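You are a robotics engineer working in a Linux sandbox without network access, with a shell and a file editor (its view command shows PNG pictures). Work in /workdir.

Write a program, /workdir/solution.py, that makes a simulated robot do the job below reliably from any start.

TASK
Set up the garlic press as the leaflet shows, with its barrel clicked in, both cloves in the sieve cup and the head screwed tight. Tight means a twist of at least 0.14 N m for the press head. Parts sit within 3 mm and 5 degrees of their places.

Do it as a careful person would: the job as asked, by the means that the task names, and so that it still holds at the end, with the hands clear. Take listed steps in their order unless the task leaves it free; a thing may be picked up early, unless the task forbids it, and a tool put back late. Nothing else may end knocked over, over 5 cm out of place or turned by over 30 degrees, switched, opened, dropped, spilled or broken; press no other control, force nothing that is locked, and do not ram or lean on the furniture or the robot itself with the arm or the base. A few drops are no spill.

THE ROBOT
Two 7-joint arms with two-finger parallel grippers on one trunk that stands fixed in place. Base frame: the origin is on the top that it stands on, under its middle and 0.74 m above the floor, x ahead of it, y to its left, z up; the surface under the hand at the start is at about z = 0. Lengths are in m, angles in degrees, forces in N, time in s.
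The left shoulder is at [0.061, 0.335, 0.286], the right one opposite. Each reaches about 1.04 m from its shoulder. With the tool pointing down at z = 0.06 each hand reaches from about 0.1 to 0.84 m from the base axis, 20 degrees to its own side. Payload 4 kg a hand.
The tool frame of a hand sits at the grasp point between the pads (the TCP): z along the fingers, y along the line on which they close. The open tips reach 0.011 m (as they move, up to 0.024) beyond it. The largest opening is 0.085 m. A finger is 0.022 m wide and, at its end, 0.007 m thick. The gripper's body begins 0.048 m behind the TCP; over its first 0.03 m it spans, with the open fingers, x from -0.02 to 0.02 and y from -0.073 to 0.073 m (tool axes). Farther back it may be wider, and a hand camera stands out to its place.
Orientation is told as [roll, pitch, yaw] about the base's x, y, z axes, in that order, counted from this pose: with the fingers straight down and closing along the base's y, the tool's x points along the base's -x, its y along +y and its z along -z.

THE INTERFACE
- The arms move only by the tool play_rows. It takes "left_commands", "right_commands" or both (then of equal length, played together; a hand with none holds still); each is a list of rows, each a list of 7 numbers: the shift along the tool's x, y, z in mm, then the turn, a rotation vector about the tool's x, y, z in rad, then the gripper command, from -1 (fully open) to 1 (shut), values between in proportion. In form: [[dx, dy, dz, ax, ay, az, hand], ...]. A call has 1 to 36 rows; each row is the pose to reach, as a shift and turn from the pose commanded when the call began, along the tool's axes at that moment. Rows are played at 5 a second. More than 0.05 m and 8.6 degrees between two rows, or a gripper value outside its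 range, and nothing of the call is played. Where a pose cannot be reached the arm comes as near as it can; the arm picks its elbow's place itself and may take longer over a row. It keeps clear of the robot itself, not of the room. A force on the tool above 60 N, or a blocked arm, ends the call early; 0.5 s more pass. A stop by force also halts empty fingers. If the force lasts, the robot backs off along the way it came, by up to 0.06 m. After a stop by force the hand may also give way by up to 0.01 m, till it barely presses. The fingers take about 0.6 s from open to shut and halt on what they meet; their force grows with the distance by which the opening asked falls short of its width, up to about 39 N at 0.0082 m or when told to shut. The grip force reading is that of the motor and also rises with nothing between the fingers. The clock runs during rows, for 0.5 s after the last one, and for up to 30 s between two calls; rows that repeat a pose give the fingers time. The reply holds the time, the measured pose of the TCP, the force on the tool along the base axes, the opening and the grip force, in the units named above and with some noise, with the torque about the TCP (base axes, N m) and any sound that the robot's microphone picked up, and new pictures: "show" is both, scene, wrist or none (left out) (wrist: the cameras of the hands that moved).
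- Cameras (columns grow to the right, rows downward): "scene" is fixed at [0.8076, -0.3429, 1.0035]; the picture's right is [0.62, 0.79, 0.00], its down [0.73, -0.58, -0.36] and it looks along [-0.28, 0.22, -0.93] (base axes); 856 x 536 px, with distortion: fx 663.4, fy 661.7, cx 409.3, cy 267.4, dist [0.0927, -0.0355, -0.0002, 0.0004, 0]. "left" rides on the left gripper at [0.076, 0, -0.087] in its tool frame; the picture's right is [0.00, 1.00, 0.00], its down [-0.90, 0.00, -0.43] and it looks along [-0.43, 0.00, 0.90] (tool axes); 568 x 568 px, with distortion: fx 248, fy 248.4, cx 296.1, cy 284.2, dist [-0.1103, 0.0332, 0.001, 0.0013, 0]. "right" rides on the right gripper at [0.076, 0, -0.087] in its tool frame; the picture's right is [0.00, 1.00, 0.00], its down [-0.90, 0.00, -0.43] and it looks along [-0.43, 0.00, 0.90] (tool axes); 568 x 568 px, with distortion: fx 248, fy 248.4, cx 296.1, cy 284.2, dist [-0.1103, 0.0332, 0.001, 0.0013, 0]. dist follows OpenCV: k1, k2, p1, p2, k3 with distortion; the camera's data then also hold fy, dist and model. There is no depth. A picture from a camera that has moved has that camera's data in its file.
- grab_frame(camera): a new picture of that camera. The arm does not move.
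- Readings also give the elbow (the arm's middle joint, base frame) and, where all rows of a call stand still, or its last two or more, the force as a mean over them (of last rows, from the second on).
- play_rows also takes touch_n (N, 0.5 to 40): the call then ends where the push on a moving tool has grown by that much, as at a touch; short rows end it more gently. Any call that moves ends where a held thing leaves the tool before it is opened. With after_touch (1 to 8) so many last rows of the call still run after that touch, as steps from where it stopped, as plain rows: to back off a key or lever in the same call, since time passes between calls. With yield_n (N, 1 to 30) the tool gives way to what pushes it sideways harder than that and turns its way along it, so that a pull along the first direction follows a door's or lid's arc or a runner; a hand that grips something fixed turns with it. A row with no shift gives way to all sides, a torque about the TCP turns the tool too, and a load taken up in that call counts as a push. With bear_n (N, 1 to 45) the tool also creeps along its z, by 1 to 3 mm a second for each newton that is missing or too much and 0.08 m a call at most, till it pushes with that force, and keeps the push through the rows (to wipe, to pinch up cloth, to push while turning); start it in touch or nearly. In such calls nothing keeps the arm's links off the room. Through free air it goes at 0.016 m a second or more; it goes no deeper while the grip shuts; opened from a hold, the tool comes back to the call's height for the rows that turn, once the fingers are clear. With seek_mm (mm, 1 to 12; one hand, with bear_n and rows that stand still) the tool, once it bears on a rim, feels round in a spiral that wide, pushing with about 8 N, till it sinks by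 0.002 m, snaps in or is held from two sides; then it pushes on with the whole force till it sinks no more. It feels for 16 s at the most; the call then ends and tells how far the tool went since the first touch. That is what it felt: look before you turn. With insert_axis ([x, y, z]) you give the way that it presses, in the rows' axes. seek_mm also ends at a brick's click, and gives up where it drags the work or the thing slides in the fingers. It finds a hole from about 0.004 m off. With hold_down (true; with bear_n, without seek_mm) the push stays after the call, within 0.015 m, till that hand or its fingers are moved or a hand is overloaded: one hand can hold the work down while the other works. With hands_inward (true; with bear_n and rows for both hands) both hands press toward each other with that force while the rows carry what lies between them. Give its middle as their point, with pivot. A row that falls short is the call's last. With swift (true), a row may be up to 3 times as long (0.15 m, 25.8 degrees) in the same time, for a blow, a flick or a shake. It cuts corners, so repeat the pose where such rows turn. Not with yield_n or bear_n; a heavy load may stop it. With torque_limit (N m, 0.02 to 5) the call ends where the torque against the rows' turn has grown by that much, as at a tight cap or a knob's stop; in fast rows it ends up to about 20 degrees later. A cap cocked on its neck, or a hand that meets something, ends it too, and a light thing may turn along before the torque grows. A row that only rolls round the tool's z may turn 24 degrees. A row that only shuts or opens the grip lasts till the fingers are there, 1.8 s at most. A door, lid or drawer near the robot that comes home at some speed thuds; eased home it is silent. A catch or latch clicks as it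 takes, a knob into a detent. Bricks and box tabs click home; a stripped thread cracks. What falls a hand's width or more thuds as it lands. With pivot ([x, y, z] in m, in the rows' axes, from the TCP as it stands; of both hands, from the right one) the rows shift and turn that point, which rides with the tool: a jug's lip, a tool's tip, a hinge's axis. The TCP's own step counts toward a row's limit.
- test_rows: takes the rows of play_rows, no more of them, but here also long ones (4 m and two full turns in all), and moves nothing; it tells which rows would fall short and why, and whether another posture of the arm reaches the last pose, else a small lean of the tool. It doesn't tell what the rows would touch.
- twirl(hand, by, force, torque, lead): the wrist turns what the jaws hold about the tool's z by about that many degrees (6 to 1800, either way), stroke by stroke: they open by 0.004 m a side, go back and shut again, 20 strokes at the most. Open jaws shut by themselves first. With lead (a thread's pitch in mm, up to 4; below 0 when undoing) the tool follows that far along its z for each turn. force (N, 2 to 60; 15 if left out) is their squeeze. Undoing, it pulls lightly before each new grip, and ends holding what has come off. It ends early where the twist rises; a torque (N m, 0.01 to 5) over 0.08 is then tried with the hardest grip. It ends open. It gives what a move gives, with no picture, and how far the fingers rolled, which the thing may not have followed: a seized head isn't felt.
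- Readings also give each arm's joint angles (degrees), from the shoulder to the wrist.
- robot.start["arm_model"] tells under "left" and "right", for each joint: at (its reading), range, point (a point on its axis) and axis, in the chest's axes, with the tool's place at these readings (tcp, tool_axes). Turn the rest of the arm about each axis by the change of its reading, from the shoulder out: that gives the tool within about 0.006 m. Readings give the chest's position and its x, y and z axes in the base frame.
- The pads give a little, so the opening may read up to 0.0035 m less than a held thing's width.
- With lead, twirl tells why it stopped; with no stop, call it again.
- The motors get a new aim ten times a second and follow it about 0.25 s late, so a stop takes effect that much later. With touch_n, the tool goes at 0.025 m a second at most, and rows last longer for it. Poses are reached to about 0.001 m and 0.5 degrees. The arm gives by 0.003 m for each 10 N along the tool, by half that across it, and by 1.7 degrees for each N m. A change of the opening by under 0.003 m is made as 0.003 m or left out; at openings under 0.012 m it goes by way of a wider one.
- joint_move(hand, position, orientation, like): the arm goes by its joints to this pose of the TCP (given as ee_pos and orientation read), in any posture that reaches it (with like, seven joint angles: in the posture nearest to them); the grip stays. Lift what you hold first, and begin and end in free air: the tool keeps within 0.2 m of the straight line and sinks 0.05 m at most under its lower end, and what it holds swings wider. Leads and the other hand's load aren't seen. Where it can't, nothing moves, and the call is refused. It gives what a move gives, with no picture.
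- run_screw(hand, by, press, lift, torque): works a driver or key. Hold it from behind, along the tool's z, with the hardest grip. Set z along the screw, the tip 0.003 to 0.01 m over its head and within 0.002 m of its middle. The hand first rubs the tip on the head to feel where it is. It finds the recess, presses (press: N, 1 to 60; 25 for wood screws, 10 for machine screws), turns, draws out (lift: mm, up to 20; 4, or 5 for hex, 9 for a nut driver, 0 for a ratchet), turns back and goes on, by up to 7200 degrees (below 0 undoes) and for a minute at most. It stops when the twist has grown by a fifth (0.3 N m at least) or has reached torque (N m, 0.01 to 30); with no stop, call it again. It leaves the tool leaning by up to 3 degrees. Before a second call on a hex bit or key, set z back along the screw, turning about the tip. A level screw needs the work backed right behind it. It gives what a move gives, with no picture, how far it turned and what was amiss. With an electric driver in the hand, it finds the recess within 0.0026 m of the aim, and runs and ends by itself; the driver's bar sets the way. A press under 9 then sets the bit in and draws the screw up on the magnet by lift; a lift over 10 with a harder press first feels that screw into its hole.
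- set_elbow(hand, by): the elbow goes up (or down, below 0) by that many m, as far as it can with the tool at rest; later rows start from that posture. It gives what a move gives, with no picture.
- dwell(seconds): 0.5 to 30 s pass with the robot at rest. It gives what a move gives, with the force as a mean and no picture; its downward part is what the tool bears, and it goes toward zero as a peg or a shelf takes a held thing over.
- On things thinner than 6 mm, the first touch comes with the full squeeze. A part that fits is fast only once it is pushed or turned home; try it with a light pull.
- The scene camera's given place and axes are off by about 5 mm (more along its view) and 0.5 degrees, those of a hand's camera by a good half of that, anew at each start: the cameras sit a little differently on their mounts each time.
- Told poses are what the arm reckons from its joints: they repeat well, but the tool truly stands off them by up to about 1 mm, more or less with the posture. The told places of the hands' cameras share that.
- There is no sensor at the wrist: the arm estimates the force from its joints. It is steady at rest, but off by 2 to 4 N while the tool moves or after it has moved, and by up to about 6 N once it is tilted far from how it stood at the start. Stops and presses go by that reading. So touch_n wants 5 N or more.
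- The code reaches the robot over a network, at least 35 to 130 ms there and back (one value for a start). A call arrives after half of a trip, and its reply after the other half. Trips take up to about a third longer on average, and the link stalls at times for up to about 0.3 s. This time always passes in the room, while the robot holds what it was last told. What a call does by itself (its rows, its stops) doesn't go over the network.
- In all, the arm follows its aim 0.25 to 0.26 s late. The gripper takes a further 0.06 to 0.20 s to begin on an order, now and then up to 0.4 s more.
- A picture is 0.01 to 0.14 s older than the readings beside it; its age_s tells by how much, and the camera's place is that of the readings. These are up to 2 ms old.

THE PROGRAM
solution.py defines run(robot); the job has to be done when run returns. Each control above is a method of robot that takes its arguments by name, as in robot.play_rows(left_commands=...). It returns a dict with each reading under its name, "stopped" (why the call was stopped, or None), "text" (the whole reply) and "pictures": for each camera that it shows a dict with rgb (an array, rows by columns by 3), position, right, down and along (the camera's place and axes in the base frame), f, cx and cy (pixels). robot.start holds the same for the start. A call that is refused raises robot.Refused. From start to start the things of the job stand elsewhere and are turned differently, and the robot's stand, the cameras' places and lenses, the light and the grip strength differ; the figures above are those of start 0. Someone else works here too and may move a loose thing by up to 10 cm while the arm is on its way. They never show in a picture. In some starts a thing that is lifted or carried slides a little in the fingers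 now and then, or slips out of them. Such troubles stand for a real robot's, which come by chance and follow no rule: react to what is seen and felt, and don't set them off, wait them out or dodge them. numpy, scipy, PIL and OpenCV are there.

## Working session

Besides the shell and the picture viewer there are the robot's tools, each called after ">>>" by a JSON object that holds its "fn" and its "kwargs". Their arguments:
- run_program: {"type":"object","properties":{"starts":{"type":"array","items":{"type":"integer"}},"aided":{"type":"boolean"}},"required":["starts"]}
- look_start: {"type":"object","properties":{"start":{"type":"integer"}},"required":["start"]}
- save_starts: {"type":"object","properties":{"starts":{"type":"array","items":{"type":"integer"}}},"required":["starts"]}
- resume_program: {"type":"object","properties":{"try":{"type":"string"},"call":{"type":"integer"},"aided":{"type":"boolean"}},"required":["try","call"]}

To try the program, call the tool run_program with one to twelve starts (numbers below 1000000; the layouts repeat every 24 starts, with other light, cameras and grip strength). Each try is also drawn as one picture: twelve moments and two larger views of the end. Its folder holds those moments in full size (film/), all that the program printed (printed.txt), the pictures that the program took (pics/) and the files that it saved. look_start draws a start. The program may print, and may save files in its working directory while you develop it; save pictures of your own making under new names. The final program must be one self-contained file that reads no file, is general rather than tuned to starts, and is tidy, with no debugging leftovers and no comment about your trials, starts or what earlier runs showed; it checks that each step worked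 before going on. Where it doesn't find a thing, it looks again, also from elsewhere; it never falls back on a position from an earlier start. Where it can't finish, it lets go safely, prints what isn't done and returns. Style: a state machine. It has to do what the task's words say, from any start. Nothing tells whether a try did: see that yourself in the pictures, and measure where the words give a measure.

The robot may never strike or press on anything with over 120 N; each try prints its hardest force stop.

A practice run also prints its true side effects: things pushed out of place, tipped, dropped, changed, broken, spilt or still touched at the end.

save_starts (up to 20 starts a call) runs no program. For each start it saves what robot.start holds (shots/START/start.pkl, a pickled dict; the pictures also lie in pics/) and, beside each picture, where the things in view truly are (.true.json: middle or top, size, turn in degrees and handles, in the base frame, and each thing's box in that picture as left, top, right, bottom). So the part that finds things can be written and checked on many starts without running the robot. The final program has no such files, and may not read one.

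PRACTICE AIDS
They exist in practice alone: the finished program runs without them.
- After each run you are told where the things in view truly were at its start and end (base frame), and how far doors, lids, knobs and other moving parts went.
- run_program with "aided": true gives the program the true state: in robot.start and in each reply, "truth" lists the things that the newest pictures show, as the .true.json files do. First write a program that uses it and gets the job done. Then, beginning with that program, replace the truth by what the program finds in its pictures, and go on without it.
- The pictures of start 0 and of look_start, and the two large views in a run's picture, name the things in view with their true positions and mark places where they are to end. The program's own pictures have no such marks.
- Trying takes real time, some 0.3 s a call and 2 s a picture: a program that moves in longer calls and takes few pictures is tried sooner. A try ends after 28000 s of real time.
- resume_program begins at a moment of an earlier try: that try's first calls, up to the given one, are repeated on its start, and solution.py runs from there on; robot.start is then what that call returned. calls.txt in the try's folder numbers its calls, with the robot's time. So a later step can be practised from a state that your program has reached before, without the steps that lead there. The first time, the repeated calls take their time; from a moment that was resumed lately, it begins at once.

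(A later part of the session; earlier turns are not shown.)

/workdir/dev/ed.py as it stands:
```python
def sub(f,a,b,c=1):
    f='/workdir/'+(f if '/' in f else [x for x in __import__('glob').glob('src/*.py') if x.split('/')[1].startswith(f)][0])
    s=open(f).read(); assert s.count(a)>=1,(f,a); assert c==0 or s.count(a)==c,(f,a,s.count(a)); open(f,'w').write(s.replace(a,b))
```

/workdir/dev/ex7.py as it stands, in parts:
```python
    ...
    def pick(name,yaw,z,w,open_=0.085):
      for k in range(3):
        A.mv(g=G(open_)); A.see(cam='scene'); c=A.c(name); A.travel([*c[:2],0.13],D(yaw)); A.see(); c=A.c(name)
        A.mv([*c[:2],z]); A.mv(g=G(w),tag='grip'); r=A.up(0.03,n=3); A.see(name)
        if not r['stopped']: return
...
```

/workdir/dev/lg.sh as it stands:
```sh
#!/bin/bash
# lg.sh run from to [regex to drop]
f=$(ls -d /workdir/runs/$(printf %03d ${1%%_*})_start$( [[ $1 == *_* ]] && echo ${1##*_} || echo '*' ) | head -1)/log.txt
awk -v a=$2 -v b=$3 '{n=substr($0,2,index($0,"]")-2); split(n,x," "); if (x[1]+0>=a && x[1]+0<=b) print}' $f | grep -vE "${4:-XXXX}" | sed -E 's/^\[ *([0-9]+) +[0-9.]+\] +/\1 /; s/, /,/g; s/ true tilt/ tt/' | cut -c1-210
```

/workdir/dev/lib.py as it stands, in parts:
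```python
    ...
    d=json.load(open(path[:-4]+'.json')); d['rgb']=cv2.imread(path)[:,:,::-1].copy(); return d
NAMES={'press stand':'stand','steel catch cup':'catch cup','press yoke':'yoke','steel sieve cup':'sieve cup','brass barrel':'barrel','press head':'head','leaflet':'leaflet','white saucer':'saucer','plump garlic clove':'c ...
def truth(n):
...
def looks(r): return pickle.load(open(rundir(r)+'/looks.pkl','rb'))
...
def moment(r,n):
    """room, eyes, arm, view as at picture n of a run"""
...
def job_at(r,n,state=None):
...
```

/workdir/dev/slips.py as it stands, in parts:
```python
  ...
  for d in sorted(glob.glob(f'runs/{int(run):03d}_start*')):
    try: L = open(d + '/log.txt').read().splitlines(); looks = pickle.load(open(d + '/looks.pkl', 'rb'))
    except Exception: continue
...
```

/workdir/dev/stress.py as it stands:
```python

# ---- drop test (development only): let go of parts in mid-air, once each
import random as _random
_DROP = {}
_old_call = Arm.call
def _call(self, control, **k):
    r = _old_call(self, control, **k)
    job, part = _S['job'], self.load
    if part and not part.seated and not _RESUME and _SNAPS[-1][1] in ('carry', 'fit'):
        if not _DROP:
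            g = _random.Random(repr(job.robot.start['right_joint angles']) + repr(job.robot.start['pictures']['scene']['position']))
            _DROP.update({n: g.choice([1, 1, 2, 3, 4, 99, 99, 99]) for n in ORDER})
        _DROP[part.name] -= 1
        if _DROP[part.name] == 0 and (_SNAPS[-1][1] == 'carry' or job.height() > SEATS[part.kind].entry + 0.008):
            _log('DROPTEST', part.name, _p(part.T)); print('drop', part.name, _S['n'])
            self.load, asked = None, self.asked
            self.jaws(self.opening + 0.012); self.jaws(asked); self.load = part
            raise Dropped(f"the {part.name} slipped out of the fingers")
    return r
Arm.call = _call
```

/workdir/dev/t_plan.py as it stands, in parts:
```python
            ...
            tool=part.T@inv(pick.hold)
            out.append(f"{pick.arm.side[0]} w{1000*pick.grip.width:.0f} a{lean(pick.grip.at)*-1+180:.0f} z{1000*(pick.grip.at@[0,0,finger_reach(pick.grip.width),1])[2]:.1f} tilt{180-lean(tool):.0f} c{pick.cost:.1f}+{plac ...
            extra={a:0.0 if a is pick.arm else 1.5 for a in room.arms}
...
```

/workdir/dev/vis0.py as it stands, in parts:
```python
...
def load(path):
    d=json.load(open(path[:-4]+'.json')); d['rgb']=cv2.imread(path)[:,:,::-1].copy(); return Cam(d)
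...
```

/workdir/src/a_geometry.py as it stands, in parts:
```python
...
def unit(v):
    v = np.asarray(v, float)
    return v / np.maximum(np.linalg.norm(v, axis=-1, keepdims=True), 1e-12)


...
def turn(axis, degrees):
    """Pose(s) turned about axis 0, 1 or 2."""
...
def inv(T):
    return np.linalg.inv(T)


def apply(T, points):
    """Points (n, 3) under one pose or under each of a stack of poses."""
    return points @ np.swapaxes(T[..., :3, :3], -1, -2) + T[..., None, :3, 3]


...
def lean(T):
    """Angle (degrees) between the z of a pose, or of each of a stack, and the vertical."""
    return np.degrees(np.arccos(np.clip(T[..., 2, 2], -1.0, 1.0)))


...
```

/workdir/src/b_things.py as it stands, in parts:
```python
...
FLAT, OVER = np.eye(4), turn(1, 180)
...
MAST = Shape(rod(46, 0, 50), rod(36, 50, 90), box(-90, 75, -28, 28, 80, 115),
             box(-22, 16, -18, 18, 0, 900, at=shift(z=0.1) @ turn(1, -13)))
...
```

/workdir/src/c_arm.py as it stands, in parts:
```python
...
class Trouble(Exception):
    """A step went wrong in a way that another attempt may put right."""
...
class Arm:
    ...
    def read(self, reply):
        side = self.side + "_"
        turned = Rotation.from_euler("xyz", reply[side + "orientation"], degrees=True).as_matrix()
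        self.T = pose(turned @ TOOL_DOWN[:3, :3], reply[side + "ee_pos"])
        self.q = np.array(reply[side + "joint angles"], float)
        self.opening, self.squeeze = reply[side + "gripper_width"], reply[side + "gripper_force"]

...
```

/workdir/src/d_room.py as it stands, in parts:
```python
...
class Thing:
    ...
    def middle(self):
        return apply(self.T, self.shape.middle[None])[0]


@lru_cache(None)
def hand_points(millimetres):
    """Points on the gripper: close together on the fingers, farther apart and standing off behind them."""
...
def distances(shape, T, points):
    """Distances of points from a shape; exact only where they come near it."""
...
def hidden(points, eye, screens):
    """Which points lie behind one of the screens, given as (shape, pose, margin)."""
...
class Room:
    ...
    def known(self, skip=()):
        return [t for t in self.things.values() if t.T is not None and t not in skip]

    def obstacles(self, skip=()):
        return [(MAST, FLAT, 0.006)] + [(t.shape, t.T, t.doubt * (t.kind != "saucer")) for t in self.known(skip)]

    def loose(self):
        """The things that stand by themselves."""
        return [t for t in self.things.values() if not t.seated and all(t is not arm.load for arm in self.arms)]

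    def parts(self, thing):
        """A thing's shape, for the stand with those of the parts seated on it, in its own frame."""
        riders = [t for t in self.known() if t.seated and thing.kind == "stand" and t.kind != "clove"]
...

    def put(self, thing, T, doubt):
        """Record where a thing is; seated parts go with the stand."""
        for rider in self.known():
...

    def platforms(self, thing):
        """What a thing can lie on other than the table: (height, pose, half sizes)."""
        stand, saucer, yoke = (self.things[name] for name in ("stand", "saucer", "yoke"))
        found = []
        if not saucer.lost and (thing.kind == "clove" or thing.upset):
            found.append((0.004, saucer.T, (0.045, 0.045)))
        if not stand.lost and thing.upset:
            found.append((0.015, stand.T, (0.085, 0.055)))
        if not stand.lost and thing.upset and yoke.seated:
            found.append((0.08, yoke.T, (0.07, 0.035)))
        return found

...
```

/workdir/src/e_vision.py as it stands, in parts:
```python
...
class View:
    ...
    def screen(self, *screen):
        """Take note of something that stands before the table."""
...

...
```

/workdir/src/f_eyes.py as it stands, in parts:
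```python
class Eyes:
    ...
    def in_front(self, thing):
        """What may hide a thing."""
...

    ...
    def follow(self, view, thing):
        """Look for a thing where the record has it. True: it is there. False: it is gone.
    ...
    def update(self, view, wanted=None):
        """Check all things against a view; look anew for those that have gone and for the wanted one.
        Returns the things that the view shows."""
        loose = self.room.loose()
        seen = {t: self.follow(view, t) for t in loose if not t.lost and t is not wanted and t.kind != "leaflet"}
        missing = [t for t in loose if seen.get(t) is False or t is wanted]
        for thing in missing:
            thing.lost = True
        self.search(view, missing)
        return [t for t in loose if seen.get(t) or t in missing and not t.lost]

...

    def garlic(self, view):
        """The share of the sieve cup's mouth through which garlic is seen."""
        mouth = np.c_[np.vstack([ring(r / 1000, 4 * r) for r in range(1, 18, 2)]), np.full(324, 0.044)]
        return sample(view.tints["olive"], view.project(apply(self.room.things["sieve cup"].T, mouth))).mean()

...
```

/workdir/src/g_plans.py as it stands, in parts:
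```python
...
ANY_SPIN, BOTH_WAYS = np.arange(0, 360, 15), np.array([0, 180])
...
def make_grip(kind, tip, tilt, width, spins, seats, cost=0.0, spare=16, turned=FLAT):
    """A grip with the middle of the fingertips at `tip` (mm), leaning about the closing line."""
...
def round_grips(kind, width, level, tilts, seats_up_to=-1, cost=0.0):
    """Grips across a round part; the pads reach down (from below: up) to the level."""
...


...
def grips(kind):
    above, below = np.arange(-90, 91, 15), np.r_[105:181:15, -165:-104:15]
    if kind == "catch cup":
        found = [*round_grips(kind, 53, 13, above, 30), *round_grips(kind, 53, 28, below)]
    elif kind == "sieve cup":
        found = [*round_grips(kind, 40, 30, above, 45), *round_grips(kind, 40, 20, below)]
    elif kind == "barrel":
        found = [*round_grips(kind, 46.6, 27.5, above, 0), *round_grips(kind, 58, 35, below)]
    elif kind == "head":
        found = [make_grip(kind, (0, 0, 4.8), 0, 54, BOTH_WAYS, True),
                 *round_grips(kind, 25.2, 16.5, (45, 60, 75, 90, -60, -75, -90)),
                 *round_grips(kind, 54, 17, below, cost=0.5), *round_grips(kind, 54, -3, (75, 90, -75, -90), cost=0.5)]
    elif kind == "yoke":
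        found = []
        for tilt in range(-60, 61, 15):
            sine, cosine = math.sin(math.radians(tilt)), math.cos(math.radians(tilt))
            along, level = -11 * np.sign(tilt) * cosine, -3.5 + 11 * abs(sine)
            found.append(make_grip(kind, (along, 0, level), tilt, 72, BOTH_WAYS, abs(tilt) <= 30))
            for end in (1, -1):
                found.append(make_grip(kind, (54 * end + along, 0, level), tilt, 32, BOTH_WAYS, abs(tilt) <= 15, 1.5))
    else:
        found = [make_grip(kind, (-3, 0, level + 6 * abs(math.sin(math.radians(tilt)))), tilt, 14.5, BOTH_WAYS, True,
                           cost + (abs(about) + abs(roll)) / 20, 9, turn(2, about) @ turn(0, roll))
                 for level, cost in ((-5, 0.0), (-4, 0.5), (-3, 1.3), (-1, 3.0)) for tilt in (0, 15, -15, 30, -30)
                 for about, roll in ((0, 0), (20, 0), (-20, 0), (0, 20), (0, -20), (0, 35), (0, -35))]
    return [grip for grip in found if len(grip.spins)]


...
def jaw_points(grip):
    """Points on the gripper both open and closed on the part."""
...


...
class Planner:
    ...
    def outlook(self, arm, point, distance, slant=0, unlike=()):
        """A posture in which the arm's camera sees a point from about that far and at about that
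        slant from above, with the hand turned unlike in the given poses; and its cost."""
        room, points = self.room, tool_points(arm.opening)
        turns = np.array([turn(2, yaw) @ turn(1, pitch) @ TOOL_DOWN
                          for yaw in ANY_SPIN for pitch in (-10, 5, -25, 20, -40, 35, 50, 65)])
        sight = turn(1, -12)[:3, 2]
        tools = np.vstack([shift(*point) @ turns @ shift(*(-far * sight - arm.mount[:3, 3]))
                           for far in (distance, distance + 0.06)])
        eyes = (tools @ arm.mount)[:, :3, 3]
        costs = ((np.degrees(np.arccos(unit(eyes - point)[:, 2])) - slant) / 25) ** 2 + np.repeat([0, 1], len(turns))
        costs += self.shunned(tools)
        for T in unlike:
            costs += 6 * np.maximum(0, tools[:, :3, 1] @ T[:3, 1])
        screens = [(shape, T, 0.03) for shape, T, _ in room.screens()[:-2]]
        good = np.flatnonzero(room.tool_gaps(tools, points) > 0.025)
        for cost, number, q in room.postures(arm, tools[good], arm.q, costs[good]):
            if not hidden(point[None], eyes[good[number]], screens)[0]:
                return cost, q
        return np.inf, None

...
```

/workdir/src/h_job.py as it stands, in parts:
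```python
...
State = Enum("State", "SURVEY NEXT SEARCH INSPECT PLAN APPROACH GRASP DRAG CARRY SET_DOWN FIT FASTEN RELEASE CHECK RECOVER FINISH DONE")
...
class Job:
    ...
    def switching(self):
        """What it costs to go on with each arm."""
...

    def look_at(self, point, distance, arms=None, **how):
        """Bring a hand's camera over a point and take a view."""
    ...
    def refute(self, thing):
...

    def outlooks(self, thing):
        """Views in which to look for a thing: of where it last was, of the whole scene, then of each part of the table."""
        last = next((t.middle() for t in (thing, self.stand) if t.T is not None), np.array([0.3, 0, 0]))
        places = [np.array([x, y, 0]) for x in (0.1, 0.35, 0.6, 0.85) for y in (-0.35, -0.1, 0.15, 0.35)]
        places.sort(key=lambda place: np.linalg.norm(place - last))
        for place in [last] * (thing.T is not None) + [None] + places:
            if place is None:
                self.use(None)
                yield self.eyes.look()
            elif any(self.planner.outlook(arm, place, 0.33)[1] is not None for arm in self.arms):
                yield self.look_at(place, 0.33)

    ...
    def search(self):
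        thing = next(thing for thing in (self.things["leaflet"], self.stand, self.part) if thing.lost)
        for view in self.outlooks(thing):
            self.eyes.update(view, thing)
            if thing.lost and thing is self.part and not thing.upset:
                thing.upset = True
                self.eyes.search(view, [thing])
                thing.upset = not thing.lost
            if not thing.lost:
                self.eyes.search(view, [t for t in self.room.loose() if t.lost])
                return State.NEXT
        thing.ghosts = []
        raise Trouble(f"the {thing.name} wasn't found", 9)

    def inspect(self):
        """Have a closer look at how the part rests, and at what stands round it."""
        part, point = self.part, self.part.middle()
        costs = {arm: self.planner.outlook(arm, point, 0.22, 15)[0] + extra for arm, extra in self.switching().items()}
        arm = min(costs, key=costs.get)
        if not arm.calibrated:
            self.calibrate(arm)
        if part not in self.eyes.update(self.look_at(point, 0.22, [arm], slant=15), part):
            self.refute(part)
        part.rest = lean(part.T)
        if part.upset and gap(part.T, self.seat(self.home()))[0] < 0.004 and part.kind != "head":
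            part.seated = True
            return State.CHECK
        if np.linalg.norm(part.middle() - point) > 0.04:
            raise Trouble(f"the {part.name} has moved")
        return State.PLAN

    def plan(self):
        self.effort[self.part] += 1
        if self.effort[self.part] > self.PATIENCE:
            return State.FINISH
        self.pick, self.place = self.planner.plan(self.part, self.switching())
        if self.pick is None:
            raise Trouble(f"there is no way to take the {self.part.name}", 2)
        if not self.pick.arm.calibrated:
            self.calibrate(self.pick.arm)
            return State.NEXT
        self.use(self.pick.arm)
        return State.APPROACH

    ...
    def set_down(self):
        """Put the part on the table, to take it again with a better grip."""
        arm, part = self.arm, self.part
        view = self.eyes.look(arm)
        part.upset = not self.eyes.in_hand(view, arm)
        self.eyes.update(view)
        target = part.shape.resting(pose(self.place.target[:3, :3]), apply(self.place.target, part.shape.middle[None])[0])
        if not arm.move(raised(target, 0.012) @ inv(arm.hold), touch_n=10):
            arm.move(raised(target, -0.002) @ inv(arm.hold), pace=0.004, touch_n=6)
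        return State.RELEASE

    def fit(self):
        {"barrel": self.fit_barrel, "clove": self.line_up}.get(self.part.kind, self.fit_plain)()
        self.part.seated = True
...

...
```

```bash
cd /workdir && cat > tmp/e8.py <<'E'
import sys; sys.path.insert(0, 'dev')
from ed import sub
# lost things are looked for in every view, and lost cloves block nothing
sub('f', '''"""Check all things against a view; look anew for those that have gone and for the wanted one.''',
         '''"""Check all things against a view; look anew for those that are lost and for the wanted one.''')
sub('f', '''        loose = self.room.loose()
        seen = {t: self.follow(view, t) for t in loose if not t.lost and t is not wanted and t.kind != "leaflet"}
        missing = [t for t in loose if seen.get(t) is False or t is wanted]
''', '''        loose = [t for t in self.room.loose() if t.kind != "leaflet" or t.lost]
        seen = {t: self.follow(view, t) for t in loose if not t.lost and t is not wanted}
        missing = [t for t in loose if t.lost or seen.get(t) is False or t is wanted]
''')
sub('d', '''        return [(MAST, FLAT, 0.006)] + [(t.shape, t.T, t.doubt * (t.kind != "saucer")) for t in self.known(skip)]
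''', '''        return [(MAST, FLAT, 0.006)] + [(t.shape, t.T, t.doubt * (t.kind != "saucer")) for t in self.known(skip)
                                        if not (t.lost and t.kind == "clove")]
''')
sub('h', '''            self.eyes.update(view, thing)
            if thing.lost and thing is self.part and not thing.upset:
                thing.upset = True
                self.eyes.search(view, [thing])
                thing.upset = not thing.lost
            if not thing.lost:
                self.eyes.search(view, [t for t in self.room.loose() if t.lost])
                return State.NEXT
''', '''            self.eyes.update(view)
            if thing.lost and thing is self.part and not thing.upset:
                thing.upset = True
                self.eyes.search(view, [thing])
                thing.upset = not thing.lost
            if not thing.lost:
                return State.NEXT
''')
sub('d', '''        stand, saucer, yoke = (self.things[name] for name in ("stand", "saucer", "yoke"))
''', '''        stand, saucer, yoke, barrel = (self.things[name] for name in ("stand", "saucer", "yoke", "barrel"))
''')
sub('d', "if not stand.lost and thing.upset and yoke.seated:", 'if not stand.lost and thing.upset and yoke.seated and (thing.kind == "clove" or not barrel.seated):')
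sub('g', "if not hidden(point[None], eyes[good[number]], screens)[0]:", "eye = eyes[good[number]]\n            if not hidden(point + 0.07 * unit(eye - point)[None], eye, screens)[0]:")
sub('g', "for tilt in (0, 15, -15, 30, -30)\n", "for tilt in range(-60, 61, 15)\n")
sub('g', '''*round_grips(kind, 40, 20, below)]''', '''*round_grips(kind, 40, 20, below), end_grip(kind, 44)]''')
sub('g', '''*round_grips(kind, 58, 35, below)]''', '''*round_grips(kind, 58, 35, below), end_grip(kind, 58)]''')
sub('g', '''@lru_cache(None)
def grips(kind):''', '''def end_grip(kind, length):
    """A grip from end to end, for a part that has rolled up against something."""
    return make_grip(kind, (0, -4, length / 2), 0, length, ANY_SPIN, False, 2.0, turned=turn(0, 90))


@lru_cache(None)
def grips(kind):''')
sub('f', '''    def garlic(self, view):''', '''    def measure_leaflet(self, view):
        leaflet = self.room.things["leaflet"]
        view.screens = [screen for screen in view.screens if screen[0] is not leaflet.shape]
        found = fit([view], self.room.parts(leaflet), leaflet.T, screens=self.in_front(leaflet), reach=14)[0]
        if found.match > 0.75 and found.seen > 0.3:
            self.room.put(leaflet, found.T, 0.004)

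    def garlic(self, view):''')
sub('h', '''        if part not in self.eyes.update(self.look_at(point, 0.22, [arm], slant=15), part):
            self.refute(part)
        part.rest = lean(part.T)
''', '''        if leaflet.doubt > 0.01 and distances(leaflet.shape, leaflet.T, point[None])[0] < 0.07:
            self.eyes.measure_leaflet(self.look_at((point + leaflet.middle()) / 2, 0.35, [arm]))
        view = self.look_at(point, 0.22, [arm], slant=15)
        if part not in self.eyes.update(view, part):
            self.refute(part)
        part.rest = lean(part.T)
        if part.kind == "yoke" and part.upset and self.eyes.follow(view, self.things["catch cup"]) is False:
            self.part = self.things["catch cup"]
            raise Trouble("the falling yoke may have knocked the catch cup out of its ring")
''')
sub('h', "        part, point = self.part, self.part.middle()\n", '        part, point, leaflet = self.part, self.part.middle(), self.things["leaflet"]\n')
E
python tmp/e8.py && python dev/build.py && cat > dev/t_e8.py <<'E'
from lib import *
def show(job):
    t=time.time(); part=job.part; pick,place=job.planner.plan(part,job.switching())
    print(part.name,(part.middle()*1000).round(), pick and f"{pick.arm.side} w{1000*pick.grip.width:.0f} a{180-lean(pick.grip.at):.0f} tilt{180-lean(part.T@inv(pick.hold)):.0f} c{pick.cost:.1f}+{place.cost:.1f} seats {place.seats} {(place.target[:3,3]*1000).round()}", f'{time.time()-t:.1f}s')
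t=time.time(); print(len(grips('clove')), time.time()-t)
show(job_at('37_23',134,'plan')); show(job_at('37_18',184,'plan'))
for n in (283,289,307): show(job_at('37_21',n,'plan'))
j=job_at('37_22',158,'plan'); show(j)
room,eyes,arm,v=moment('37_22',150); eyes.measure_leaflet(v); L=room.things['leaflet']; j.room.put(j.things['leaflet'],L.T,L.doubt); print(L.doubt); show(j)
print(j.planner.outlook(j.arms[0], j.part.middle(), 0.22, 15)[0], j.planner.outlook(j.arms[1], (j.part.middle()+L.middle())/2, 0.35)[0])
for n in (63,65):
    room,eyes,arm,v=moment('37_21',n); eyes.update(v,room.things['yoke']); print('cup',eyes.follow(v,room.things['catch cup']))
E
dev/py dev/t_e8.py
```

```text
2121 lines
244 0.587104320526123
second clove [262. -51.  11.] right w14 a0 tilt0 c1.6+1.2 seats True [ 454. -179.  122.] 1.5s
second clove [ 304. -219.    7.] None 0.8s
first clove [476.  21.  22.] None 1.2s
first clove [477.  20.  29.] right w14 a45 tilt19 c8.0+2.1 seats True [528.  -8. 122.] 1.4s
first clove [477.  21.  22.] None 1.3s
sieve cup [521. -66.  21.] None 1.5s
0.004
sieve cup [521. -66.  21.] left w40 a105 tilt10 c2.4+1.2 seats False [431. -19.  24.] 0.5s
0.27277801661696865 0.634782241366638
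cup False
cup False
```

```bash
cd /workdir && cat > tmp/e9.py <<'E'
import sys; sys.path.insert(0, 'dev')
from ed import sub
sub('h', '''        if leaflet.doubt > 0.01 and distances(leaflet.shape, leaflet.T, point[None])[0] < 0.07:
            self.eyes.measure_leaflet(self.look_at((point + leaflet.middle()) / 2, 0.35, [arm]))
''', '')
sub('h', '        part, point, leaflet = self.part, self.part.middle(), self.things["leaflet"]\n', "        part, point = self.part, self.part.middle()\n")
sub('h', '''        if self.pick is None:
            raise''', '''        if self.pick is None:
            self.narrow_down()
            raise''')
sub('h', '''    def outlooks(self, thing):''', '''    def narrow_down(self):
        """Measure the leaflet from close by, so that the hands need not keep so far from it."""
        leaflet = self.things["leaflet"]
        if leaflet.doubt > 0.01:
            point = leaflet.middle() + 0.1 * unit(self.part.middle() - leaflet.middle())
            self.eyes.measure_leaflet(self.look_at(point, 0.33, [arm for arm in self.arms if arm.calibrated]))

    def outlooks(self, thing):''')
E
python tmp/e9.py && python dev/build.py && cat > dev/t_e9.py <<'E'
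exec(open('/workdir/dev/t_e8.py').read().split('t=time.time(); print(len')[0])
room,eyes,arm,v=moment('37_21',255); eyes.measure_leaflet(v); L=room.things['leaflet']
for n in (283,307):
    j=job_at('37_21',n,'plan'); j.room.put(j.things['leaflet'],L.T,L.doubt); show(j)
E
dev/py dev/t_e9.py; dev/lg.sh 37_18 174 194 'pic |follow stand|STATE|joint|play' | cut -c1-150
```

```text
2127 lines
first clove [476.  21.  22.] None 2.0s
first clove [477.  21.  22.] None 1.4s
174 DROPTEST first clove (599.1,-177.0,136.7) lean0.1 yaw-113.4
176 TROUBLE fit Dropped('the first clove slipped out of the fingers')
182 garlic 0.163
182 garlic 0.163
184 search second clove m0.69 s1.00 M1.8 (304.2,-218.7,7.2) lean0.0 yaw-136.5  ERR[-0.8 -0.7 -3.8] tt9 yaw-46.0
184 TROUBLE plan Trouble('there is no way to take the second clove')
187 search second clove m0.70 s1.00 M1.6 (303.7,-217.0,7.2) lean0.0 yaw-138.9  ERR[-1.3  1.  -3.8] tt9 yaw-46.0
187 TROUBLE plan Trouble('there is no way to take the second clove')
190 search second clove m0.78 s1.00 M1.8 (304.2,-215.5,7.2) lean0.0 yaw-147.2  ERR[-0.8  2.5 -3.8] tt9 yaw-46.0
190 TROUBLE plan Trouble('there is no way to take the second clove')
193 search second clove m0.70 s1.00 M1.8 (305.9,-217.2,7.2) lean0.0 yaw-138.7  ERR[ 0.9  0.8 -3.8] tt9 yaw-46.0
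193 plan left w14 a15 tilt15 c8.6+2.1 SEAT (599.0,-177.5,122.0) lean0.0 yaw171.5
```

```bash
cd /workdir && grep -c "saucer" runs/03[14567]*/log.txt | tr '\n' ' ' | sed 's/runs\///g; s/\/log.txt//g'; echo; grep -h "saucer" runs/037_start18/log.txt | cut -c1-140 | head -12; grep -h "follow saucer False" runs/03[14567]*/log.txt | awk '{print $(NF-13), $0}' | grep -oE "m0\.[0-9]+ s[01]\.[0-9]+" | sort | tr '\n' ' '; sed -n '/^def seeds/,/^def find_leaflet/p' src/e_vision.py
```

```text
031_start10:3 031_start11:1 031_start2:3 031_start20:1 034_start12:1 034_start17:1 034_start19:1 034_start5:1 035_start1:1 035_start3:1 035_start4:1 035_start7:1 036_start13:1 036_start14:1 036_start16:1 036_start8:1 037_start18:8 037_start21:1 037_start22:1 037_start23:1 
[  7   16.3]       search saucer m0.82 s1.00 M3.7 (327.0,-216.0,0.0) lean0.0 yaw0.0
[  9   34.8]       follow saucer False m0.41 s1.00 M1.1 (322.5,-227.7,0.0) lean0.0 yaw0.0 d23.7   ERR[ 1.5  3.3 -0.5] true tilt0 yaw-38.0
[  9   34.8]       search saucer m0.77 s1.00 M3.4 (315.8,-232.9,0.0) lean0.0 yaw0.0  ERR[-5.2 -1.9 -0.5] true tilt0 yaw-38.0
[ 16   68.2]       follow saucer False m0.42 s1.00 M1.3 (320.0,-232.1,0.0) lean0.0 yaw0.0 d2.4   ERR[-1.  -1.1 -0.5] true tilt0 yaw-38.0
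[ 16   68.2]       search saucer LOST
[ 61  161.8]       search saucer LOST
[103  227.8]       search saucer LOST
[255  521.0]       search saucer m0.94 s0.47 M2.1 (319.9,-231.6,0.0) lean0.0 yaw0.0  ERR[-1.1 -0.6 -0.5] true tilt0 yaw-38.0
m0.32 s1.00 def seeds(view, shape, area, height, count=4):
    """The places in an area that look most like a patch of the shape's tint and size on the table."""
    tint, cell = shape.tint, max(0.002, shape.radius / 8)
    xs, ys = (np.arange(low, high, cell) for low, high in zip(*area))
    height += shape.thickness * (0.95 if tint == "steel" else 0.5)
    grid = np.stack(np.meshgrid(xs, ys, [height]), -1)[:, :, 0]
    pixels = view.project(grid)
    free = view.open_at(pixels) & ((grid - view.T[:3, 3]) @ view.T[:3, 2] > 0.02)
    inside, width = sample(view.tints[tint], pixels) * free, shape.radius / cell
    promise = cv2.GaussianBlur(inside, (0, 0), 0.4 * width) - 1.2 * cv2.GaussianBlur(inside, (0, 0), 1.3 * width)
    promise *= cv2.GaussianBlur(sample(view.table, pixels) * free + 0.15, (0, 0), 1.3 * width)
    peaks = (promise > 0.015) & (promise >= cv2.dilate(promise, np.ones((int(width) + 1,) * 2)))
    return grid[peaks][np.argsort(-promise[peaks])[:count]]


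@lru_cache(None)
def painted(shape):
    """Points on the shape where it has its main tint, and the normals there."""
    points = shape.skin(shape.radius / 10)
    points = points[Shape(shape.solids[0]).distance(points) < 0.002]
    points = points[np.random.default_rng(0).permutation(len(points))[:240]]
    return points + 0.0005 * shape.normals(points), shape.normals(points)


def likeness(view, shape, T, shifts=np.zeros((1, 3)), screens=()):
    """For each shift of a pose, how well (0 to 1) the shape's tint is seen on it and not round it."""
    tint, eye = view.tints[shape.tint], apply(inv(T), view.T[None, :3, 3])[0]
    points, normals = painted(shape)
    shown = ~shape.hides(points, eye, -0.0002)
    if shape.tint == "steel":     # an outer face that mirrors the table has the table's colour
        rays = unit(points - eye)
        mirrored = rays - 2 * np.sum(rays * normals, 1, keepdims=True) * normals
        shown &= (mirrored @ T[2, :3] > 0.1) | (np.sum(points[:, :2] * normals[:, :2], 1) < -0.005)
    corners, ways = apply(T, shape.points), ring(1.0, 24)
    outermost = corners[np.argmax(view.project(corners) @ ways.T, 0)]
    around = view.project(outermost + shifts[:, None]) + ways * (2 + 0.1 * shape.radius * view.scale(T[:3, 3]))
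    spill = np.mean(sample(tint, around) * view.open_at(around), 1)
    points = apply(T, points[shown])
    points = points[view.shows(points, screens)]
    if not len(points):
        return 0 * spill
    return np.sum(sample(tint, view.project(points + shifts[:, None])), 1) / max(len(points), 0.3 * shown.sum()) * (1 - spill)


def guesses(view, shape, rests, place, height, screens):
    """The likeliest rough poses of a thing that rests in one of these ways near a place."""
    step = max(shape.radius / 14, 1.2 / view.scale(place))
    offsets = step * np.arange(-round(0.6 * shape.radius / step), round(0.6 * shape.radius / step) + 1)
    shifts = np.stack(np.meshgrid(offsets, offsets, [0]), -1).reshape(-1, 3)
    grain = view.grain(round(1.5 * step * view.scale(place)))
    found = []
    for R, period in rests:
        tries = []
        for yaw in np.arange(0, max(period, 1), 10 if shape.radius > 0.06 else 15):
            T = shape.resting(turn(2, yaw) @ R, place, height)
            points, directions = shape.edges(apply(inv(T), view.T[None, :3, 3])[0], 2 * step)
            points = apply(T, points)
            normals = view.across(points, directions @ T[:3, :3].T)[1]
            along = np.sum(sample(grain, view.project(points + shifts[:, None])) * doubled(normals), 2)
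            sure = np.linalg.norm(directions, axis=1)
            shown = sure * view.shows(points, screens)
            score = along @ shown / max(shown.sum(), 0.6 * sure.sum()) * (0.1 + likeness(view, shape, T, shifts))
            tries.append((score.max(), shift(*shifts[score.argmax()]) @ T))
        found += sorted(tries, key=lambda t: -t[0])[:2]
    return [T for score, T in found if score > max(0.02, 0.4 * max(t[0] for t in found))]


def find_leaflet(view, area):awk: cmd. line:1: (FILENAME=- FNR=2) fatal: attempt to access field -1
```

```bash
cd /workdir && cat > tmp/e10.py <<'E'
import sys; sys.path.insert(0, 'dev')
from ed import sub
sub('d', '''    def supports(self, thing, area):''', '''    def floor(self, thing):
        """The height of a thing that is on no known platform. Cloves come in the saucer, seen or not."""
        return 0.004 if thing.kind == "clove" and not thing.upset and self.things["saucer"].lost else 0.0

    def supports(self, thing, area):''')
sub('d', '''        return [(0.0, area)] + [(height, T[:2, 3] + np.outer((-1, 1), (1, 1)) * np.hypot(*half))
                                for height, T, half in self.platforms(thing)]''', '''        return [(self.floor(thing), area)] + [(height, T[:2, 3] + np.outer((-1, 1), (1, 1)) * np.hypot(*half))
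                                              for height, T, half in self.platforms(thing)]''')
sub('d', "return height in under or not under and height == 0", "return height in (under or [self.floor(thing)])")
E
python tmp/e10.py && python dev/build.py && cat > dev/t_e9.py <<'E'
exec(open('/workdir/dev/t_e8.py').read().split('t=time.time(); print(len')[0])
room,eyes,arm,v=moment('37_21',255); eyes.measure_leaflet(v); L=room.things['leaflet']
j=job_at('37_21',283,'plan'); j.room.put(j.things['leaflet'],L.T,L.doubt); part=j.part
print(np.round(inv(j.stand.T)@part.T,3), [(t.name,t.lost,round(t.doubt*1000)) for t in j.room.known()])
res=[]
for g in grips('clove'):
    for T in part.T@turn(2,g.spins)@g.at:
        P=apply(T,jaw_points(g)); d={t.name:distances(t.shape,t.T,P).min()-t.doubt for t in j.room.known((part,))}
        k=min(d,key=d.get); res.append((round(1000*d[k],1),k,round(g.cost,1),round(180-lean(T))))
print(sorted(res)[::-1][:12])
E
dev/py dev/t_e9.py
```

```text
2131 lines
[[ 0.067  0.997  0.039 -0.044]
 [-0.863  0.078 -0.498  0.041]
 [-0.5    0.     0.866  0.022]
 [ 0.     0.     0.     1.   ]] [('leaflet', False, 29), ('stand', False, 1), ('saucer', False, 1), ('catch cup', False, 0), ('yoke', False, 0), ('barrel', False, 0), ('sieve cup', False, 0), ('head', False, 2), ('first clove', False, 1), ('second clove', False, 0)]
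[(np.float64(-0.2), 'yoke', 1.6, 10), (np.float64(-0.2), 'yoke', 0.8, 15), (np.float64(-0.3), 'stand', 4.8, 22), (np.float64(-0.5), 'leaflet', 4.8, 19), (np.float64(-0.6), 'yoke', 2.1, 10), (np.float64(-0.8), 'yoke', 5.4, 30), (np.float64(-0.8), 'yoke', 1.2, 15), (np.float64(-0.8), 'yoke', 1.1, 0), (np.float64(-0.9), 'stand', 3.0, 22), (np.float64(-1.2), 'yoke', 1.9, 0), (np.float64(-1.3), 'yoke', 2.9, 10), (np.float64(-1.5), 'yoke', 2.0, 15)]
```

```bash
cd /workdir && python dev/build.py stress
```

```text
2151 lines
```

>>> {"fn": "run_program", "kwargs": {"starts": [21,22,23,33], "aided": true}}

```text
start 21: the program ran to its end; ended at 896 s after 438 calls; force stops 0; side effects: none; picture: runs/038_start21/film.png
truly, at the start (base frame, m): press stand middle [0.528, -0.009, 0.044], turned -166.0 degrees; steel catch cup middle [0.472, -0.313, 0.016], turned -166.0 degrees; press yoke middle [0.549, -0.159, 0.005], turned -172.0 degrees; steel sieve cup middle [0.768, -0.116, 0.022], turned -177.0 degrees; plump garlic clove middle [0.25, -0.144, 0.011], turned -5.0 degrees; plump garlic clove middle [0.287, -0.143, 0.011], turned 11.0 degrees; brass barrel middle [0.759, -0.244, 0.029], turned -30.0 degrees; press head middle [0.922, 0.004, 0.027], turned 103.0 degrees; leaflet middle [0.629, 0.202, 0.133], turned 6.0 degrees; white saucer middle [0.27, -0.144, 0.008], turned 2.0 degrees
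truly, at the end (base frame, m): press stand middle [0.528, -0.009, 0.044], turned -166.0 degrees; steel catch cup middle [0.528, -0.009, 0.031], turned -150.0 degrees; press yoke middle [0.528, -0.009, 0.075], turned -167.0 degrees; steel sieve cup middle [0.529, -0.009, 0.083], turned 157.0 degrees; brass barrel middle [0.528, -0.009, 0.087], turned 11.0 degrees; press head middle [0.528, -0.009, 0.14], turned -168.0 degrees
drop catch cup 27
29:carry: the catch cup slipped out of the fingers
drop yoke 48
50:carry: the yoke slipped out of the fingers
60:check: the yoke doesn't sit where it should
65:inspect: the falling yoke may have knocked the catch cup out of its ring
73:check: the catch cup doesn't sit where it should
drop barrel 155
157:carry: the barrel slipped out of the fingers
drop sieve cup 193
195:carry: the sieve cup slipped out of the fingers
200:inspect: the sieve cup isn't where it was seen
209:approach: the sieve cup or a neighbour has moved
212:inspect: the sieve cup isn't where it was seen
217:inspect: the sieve cup has moved
233:inspect: the sieve cup has moved
240:approach: the sieve cup isn't seen before the hand
249:approach: the sieve cup or a neighbour has moved
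252:inspect: the sieve cup has moved
257:inspect: the sieve cup has moved
260:inspect: the sieve cup has moved
drop first clove 321
323:carry: the first clove slipped out of the fingers
The garlic press is set up.
calls 438 robot 896s cpu 233s wall 915s

start 22: the program ran to its end; ended at 627 s after 274 calls; force stops 0; side effects: none; picture: runs/038_start22/film.png
truly, at the start (base frame, m): press stand middle [0.259, 0.055, 0.044], turned 81.0 degrees; steel catch cup middle [0.198, 0.24, 0.016], turned 87.0 degrees; press yoke middle [0.344, -0.212, 0.005], turned -73.0 degrees; steel sieve cup middle [0.232, -0.096, 0.022], turned 54.0 degrees; plump garlic clove middle [0.257, 0.422, 0.011], turned -70.0 degrees; plump garlic clove middle [0.274, 0.388, 0.011], turned -54.0 degrees; brass barrel middle [0.085, -0.149, 0.029], turned 159.0 degrees; press head middle [0.126, -0.006, 0.027], turned -40.0 degrees; leaflet middle [0.567, 0.181, 0.133], turned -72.0 degrees; white saucer middle [0.266, 0.404, 0.008], turned -63.0 degrees
truly, at the end (base frame, m): press stand middle [0.259, 0.055, 0.044], turned 81.0 degrees; steel catch cup middle [0.259, 0.055, 0.031], turned 76.0 degrees; press yoke middle [0.259, 0.056, 0.075], turned 81.0 degrees; steel sieve cup middle [0.467, 0.005, 0.02], turned -145.0 degrees; plump garlic clove middle [0.257, 0.422, 0.011], turned -70.0 degrees; plump garlic clove middle [0.274, 0.388, 0.011], turned -54.0 degrees; brass barrel middle [0.259, 0.056, 0.087], turned 139.0 degrees; press head middle [0.126, -0.006, 0.027], turned -40.0 degrees
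drop catch cup 28
30:carry: the catch cup slipped out of the fingers
44:approach: the yoke or a neighbour has moved
drop barrel 97
99:fit: the barrel slipped out of the fingers
120:grasp: the fingers didn't close on the barrel as they should
131:check: the barrel doesn't sit where it should
drop sieve cup 182
184:carry: the sieve cup slipped out of the fingers
195:approach: the sieve cup or a neighbour has moved
198:inspect: the sieve cup isn't where it was seen
204:inspect: the sieve cup isn't where it was seen
210:inspect: the sieve cup has moved
213:inspect: the sieve cup has moved
220:inspect: the sieve cup has moved
224:inspect: no free way for the left arm
225:inspect: no free way for the left arm
226:inspect: no free way for the left arm
233:inspect: the sieve cup has moved
237:inspect: the sieve cup has moved
240:inspect: the sieve cup has moved
244:inspect: the sieve cup has moved
247:inspect: the sieve cup has moved
250:inspect: the sieve cup has moved
254:inspect: the sieve cup has moved
257:inspect: the sieve cup has moved
260:inspect: the sieve cup has moved
263:inspect: the sieve cup has moved
266:inspect: the sieve cup has moved
269:inspect: the sieve cup has moved
Not done: the sieve cup is not in place; the first clove is not in place; the second clove is not in place; the head is not in place; the head is not tight. Last trouble: the sieve cup has moved
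calls 274 robot 627s cpu 234s wall 658s

start 23: the program ran to its end; ended at 562 s after 311 calls; force stops 0; side effects: none; picture: runs/038_start23/film.png
truly, at the start (base frame, m): press stand middle [0.457, -0.178, 0.044], turned -123.0 degrees; steel catch cup middle [0.649, -0.107, 0.016], turned -137.0 degrees; press yoke middle [0.679, 0.012, 0.005], turned -4.0 degrees; steel sieve cup middle [0.591, -0.265, 0.022], turned -100.0 degrees; plump garlic clove middle [0.233, -0.071, 0.011], turned 29.0 degrees; plump garlic clove middle [0.264, -0.049, 0.011], turned 45.0 degrees; brass barrel middle [0.442, 0.01, 0.029], turned -71.0 degrees; press head middle [0.894, -0.242, 0.027], turned -159.0 degrees; leaflet middle [0.606, 0.21, 0.133], turned 2.0 degrees; white saucer middle [0.25, -0.06, 0.008], turned 36.0 degrees
truly, at the end (base frame, m): press stand middle [0.457, -0.178, 0.044], turned -123.0 degrees; steel catch cup middle [0.457, -0.178, 0.031], turned -110.0 degrees; press yoke middle [0.457, -0.178, 0.075], turned -123.0 degrees; steel sieve cup middle [0.457, -0.178, 0.083], turned -91.0 degrees; plump garlic clove middle [0.462, -0.17, 0.074], turned -115.0 degrees; plump garlic clove middle [0.448, -0.178, 0.071], turned -6.0 degrees; brass barrel middle [0.457, -0.178, 0.087], turned -65.0 degrees; press head middle [0.457, -0.178, 0.14], turned -125.0 degrees
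drop yoke 51
53:carry: the yoke slipped out of the fingers
drop head 217
219:carry: the head slipped out of the fingers
The garlic press is set up.
calls 311 robot 562s cpu 124s wall 623s

start 33: the program ran to its end; ended at 1240 s after 592 calls; force stops 0; side effects: none; picture: runs/038_start33/film.png
truly, at the start (base frame, m): press stand middle [0.226, 0.09, 0.044], turned -93.0 degrees; steel catch cup middle [0.103, 0.041, 0.016], turned 174.0 degrees; press yoke middle [0.364, -0.171, 0.005], turned -98.0 degrees; steel sieve cup middle [0.362, 0.17, 0.022], turned 178.0 degrees; plump garlic clove middle [0.196, 0.291, 0.011], turned -97.0 degrees; plump garlic clove middle [0.196, 0.253, 0.011], turned -81.0 degrees; brass barrel middle [0.142, -0.075, 0.029], turned 176.0 degrees; press head middle [0.245, -0.279, 0.027], turned 42.0 degrees; leaflet middle [0.556, 0.125, 0.133], turned -81.0 degrees; white saucer middle [0.196, 0.271, 0.008], turned -89.0 degrees
truly, at the end (base frame, m): press stand middle [0.226, 0.09, 0.044], turned -93.0 degrees; press yoke middle [0.227, 0.09, 0.075], turned -93.0 degrees; brass barrel middle [0.227, 0.09, 0.087], turned -154.0 degrees; press head middle [0.211, 0.083, 0.145], turned -12.0 degrees
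drop catch cup 27
29:carry: the catch cup slipped out of the fingers
48:carry: the yoke slipped out of the fingers
117:grasp: the sieve cup slipped out of the fingers
147:grasp: the fingers met something before they reached the sieve cup
178:approach: the sieve cup or a neighbour has moved
186:approach: the sieve cup or a neighbour has moved
203:carry: the sieve cup slipped out of the fingers
drop second clove 271
273:carry: the second clove slipped out of the fingers
drop head 293
295:carry: the head slipped out of the fingers
362:fit: the head won't go in
405:fit: the head won't go in
450:fit: the head won't go in
494:fit: the head won't go in
539:fasten: the head isn't seen in the fingers
548:check: the head doesn't sit where it should
580:search: the head wasn't found
590:approach: the head isn't seen before the hand
Not done: the head is not in place; the head is not tight. Last trouble: the head isn't seen before the hand
calls 592 robot 1240s cpu 277s wall 1622s
```

```bash
cd /workdir
cat > dev/track.py <<'E'
import sys, pickle, glob, re
# track.py RUN_START name from to : true places of a thing at each look
r = sys.argv[1].split('_'); d = glob.glob(f'/workdir/runs/{int(r[0]):03d}_start{r[1]}')[0]
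L = pickle.load(open(d + '/looks.pkl', 'rb')); T = {int(m[1]): float(m[2]) for m in re.finditer(r'^\[ *(\d+) +([\d.]+)\]', open(d + '/log.txt').read(), re.M)}
for n in sorted(L):
    if int(sys.argv[3]) <= n <= int(sys.argv[4]):
        c = [f"({t['centre'][0]*1000:.0f},{t['centre'][1]*1000:.0f},{t['centre'][2]*1000:.0f})t{t['tilt']}" for t in L[n]['truth'] if sys.argv[2] in t['name']]
        if c: print(f"{n}@{T[n]:.0f}s", *c, end='; ')
print()
E
python dev/track.py 38_22 sieve 180 280; echo; python dev/track.py 38_21 sieve 190 290; echo; python dev/track.py 38_33 sieve 110 380;  python dev/track.py 38_33 clove 240 380
```

```text
187@346s (467,5,20)t90; 189@356s (467,5,20)t90; 195@375s (467,5,20)t90; 198@386s (467,5,20)t90; 202@397s (467,5,20)t90; 204@406s (467,5,20)t90; 207@417s (467,5,20)t90; 210@435s (467,5,20)t90; 213@444s (467,5,20)t90; 220@464s (467,5,20)t90; 233@518s (467,5,20)t90; 237@530s (467,5,20)t90; 240@536s (467,5,20)t90; 244@544s (467,5,20)t90; 247@552s (467,5,20)t90; 250@559s (467,5,20)t90; 254@569s (467,5,20)t90; 257@577s (467,5,20)t90; 260@586s (467,5,20)t90; 263@593s (467,5,20)t90; 266@601s (467,5,20)t90; 269@608s (467,5,20)t90; 273@618s (467,5,20)t90; 

198@367s (732,-273,20)t90; 200@378s (732,-273,20)t90; 203@384s (732,-273,20)t90; 205@392s (732,-273,20)t90; 209@402s (732,-273,20)t90; 212@411s (732,-273,20)t90; 215@418s (732,-273,20)t90; 217@428s (732,-273,20)t90; 220@436s (732,-273,20)t90; 223@451s (732,-273,20)t90; 226@465s (732,-273,20)t90; 229@470s (732,-273,20)t90; 231@482s (732,-273,20)t90; 233@487s (732,-273,20)t90; 236@494s (732,-273,20)t90; 240@503s (732,-273,20)t90; 243@511s (732,-273,20)t90; 245@520s (732,-273,20)t90; 249@536s (732,-273,20)t90; 252@548s (732,-273,20)t90; 257@562s (732,-273,20)t90; 260@571s (732,-273,20)t90; 263@579s (732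,-273,20)t90; 267@589s (732,-273,20)t90; 269@591s (732,-273,20)t90; 277@604s (660,-320,57)t0; 284@614s (660,-320,22)t0; 288@621s (660,-320,22)t0; 290@623s (660,-320,22)t0; 

111@206s (362,170,22)t0; 113@208s (362,170,22)t0; 121@220s (452,-55,20)t90; 123@227s (452,-55,20)t90; 126@240s (452,-55,20)t90; 129@253s (452,-55,20)t90; 131@259s (452,-55,20)t90; 134@270s (452,-55,20)t90; 137@277s (452,-55,20)t90; 141@291s (452,-55,20)t90; 143@293s (452,-55,20)t90; 145@295s (452,-55,20)t90; 152@304s (451,-54,20)t90; 156@316s (451,-54,20)t90; 158@318s (451,-54,20)t90; 160@320s (451,-54,20)t90; 162@322s (451,-54,20)t90; 168@330s (362,-38,55)t90; 174@339s (368,-45,20)t90; 178@351s (368,-45,20)t90; 182@362s (368,-45,20)t90; 186@374s (368,-45,20)t90; 190@382s (368,-45,20)t90; 196@397s (368,-45,20)t90; 198@399s (368,-45,20)t90; 208@415s (321,-90,22)t180; 210@422s (321,-90,22)t180; 214@434s (321,-90,22)t180; 216@437s (321,-90,22)t180; 223@448s (226,88,163)t180; 225@450s (227,90,152)t180; 232@461s (227,89,83)t180; 234@464s (227,89,83)t180; 238@481s (227,89,83)t180; 240@484s (227,89,83)t180; 248@495s (227,89,83)t180; 250@497s (227,89,83)t180; 256@506s (227,89,83)t180; 258@509s (227,89,83)t180; 262@516s (227,89,83)t180; 264@519s (227,89,83)t180; 279@542s (227,89,83)t180; 282@546s (227,89,83)t180; 286@562s (227,89,83)t180; 288@564s (227,89,83)t180; 301@587s (227,89,83)t180; 303@593s (227,89,83)t180; 310@613s (227,89,83)t180; 312@615s (227,89,83)t180; 321@630s (227,89,83)t180; 328@642s (227,89,83)t180; 332@649s (227,89,83)t180; 334@652s (227,89,83)t180; 341@662s (227,89,83)t180; 343@665s (227,89,83)t180; 347@670s (227,89,83)t180; 349@673s (227,89,83)t180; 355@696s (227,89,83)t180; 357@699s (227,89,83)t180; 365@726s (227,89,83)t180; 371@736s (227,89,83)t180; 375@742s (227,89,83)t180; 377@744s (227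,89,83)t180; 
240@484s (196,291,11)t9 (196,253,11)t9; 248@495s (227,89,149)t7 (196,253,11)t9; 250@497s (227,89,138)t7 (196,253,11)t9; 256@506s (224,96,111)t30 (196,253,11)t9; 258@509s (224,96,111)t30 (196,253,11)t9; 262@516s (224,96,111)t30 (196,253,11)t9; 264@519s (224,96,111)t30 (196,253,11)t9; 279@542s (224,96,111)t30 (224,81,113)t78; 282@546s (224,96,111)t30 (224,81,113)t78; 286@562s (224,96,111)t30 (224,81,113)t78; 288@564s (224,96,111)t30 (224,81,113)t78; 301@587s (224,96,111)t30 (224,81,113)t78; 303@593s (224,96,111)t30 (224,81,113)t78; 310@613s (224,96,111)t30 (224,81,113)t78; 312@615s (224,96,111)t30 (224,81,113)t78; 321@630s (224,96,111)t30 (224,81,113)t78; 328@642s (224,96,111)t30 (224,81,113)t78; 332@649s (224,96,111)t30 (224,81,113)t78; 334@652s (224,96,111)t30 (224,81,113)t78; 341@662s (224,96,111)t30 (224,81,113)t78; 343@665s (224,96,111)t30 (224,81,113)t78; 347@670s (224,96,111)t30 (224,81,113)t78; 349@673s (224,96,111)t30 (224,81,113)t78; 355@696s (225,99,111)t30 (225,82,111)t16; 357@699s (225,99,111)t30 (225,82,111)t16; 365@726s (224,102,111)t30 (226,85,112)t9; 371@736s (224,102,111)t30 (226,85,112)t9; 375@742s (224,102,111)t30 (226,85,112)t9; 377@744s (224,102,111)t30 (226,85,112)t9; 
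```

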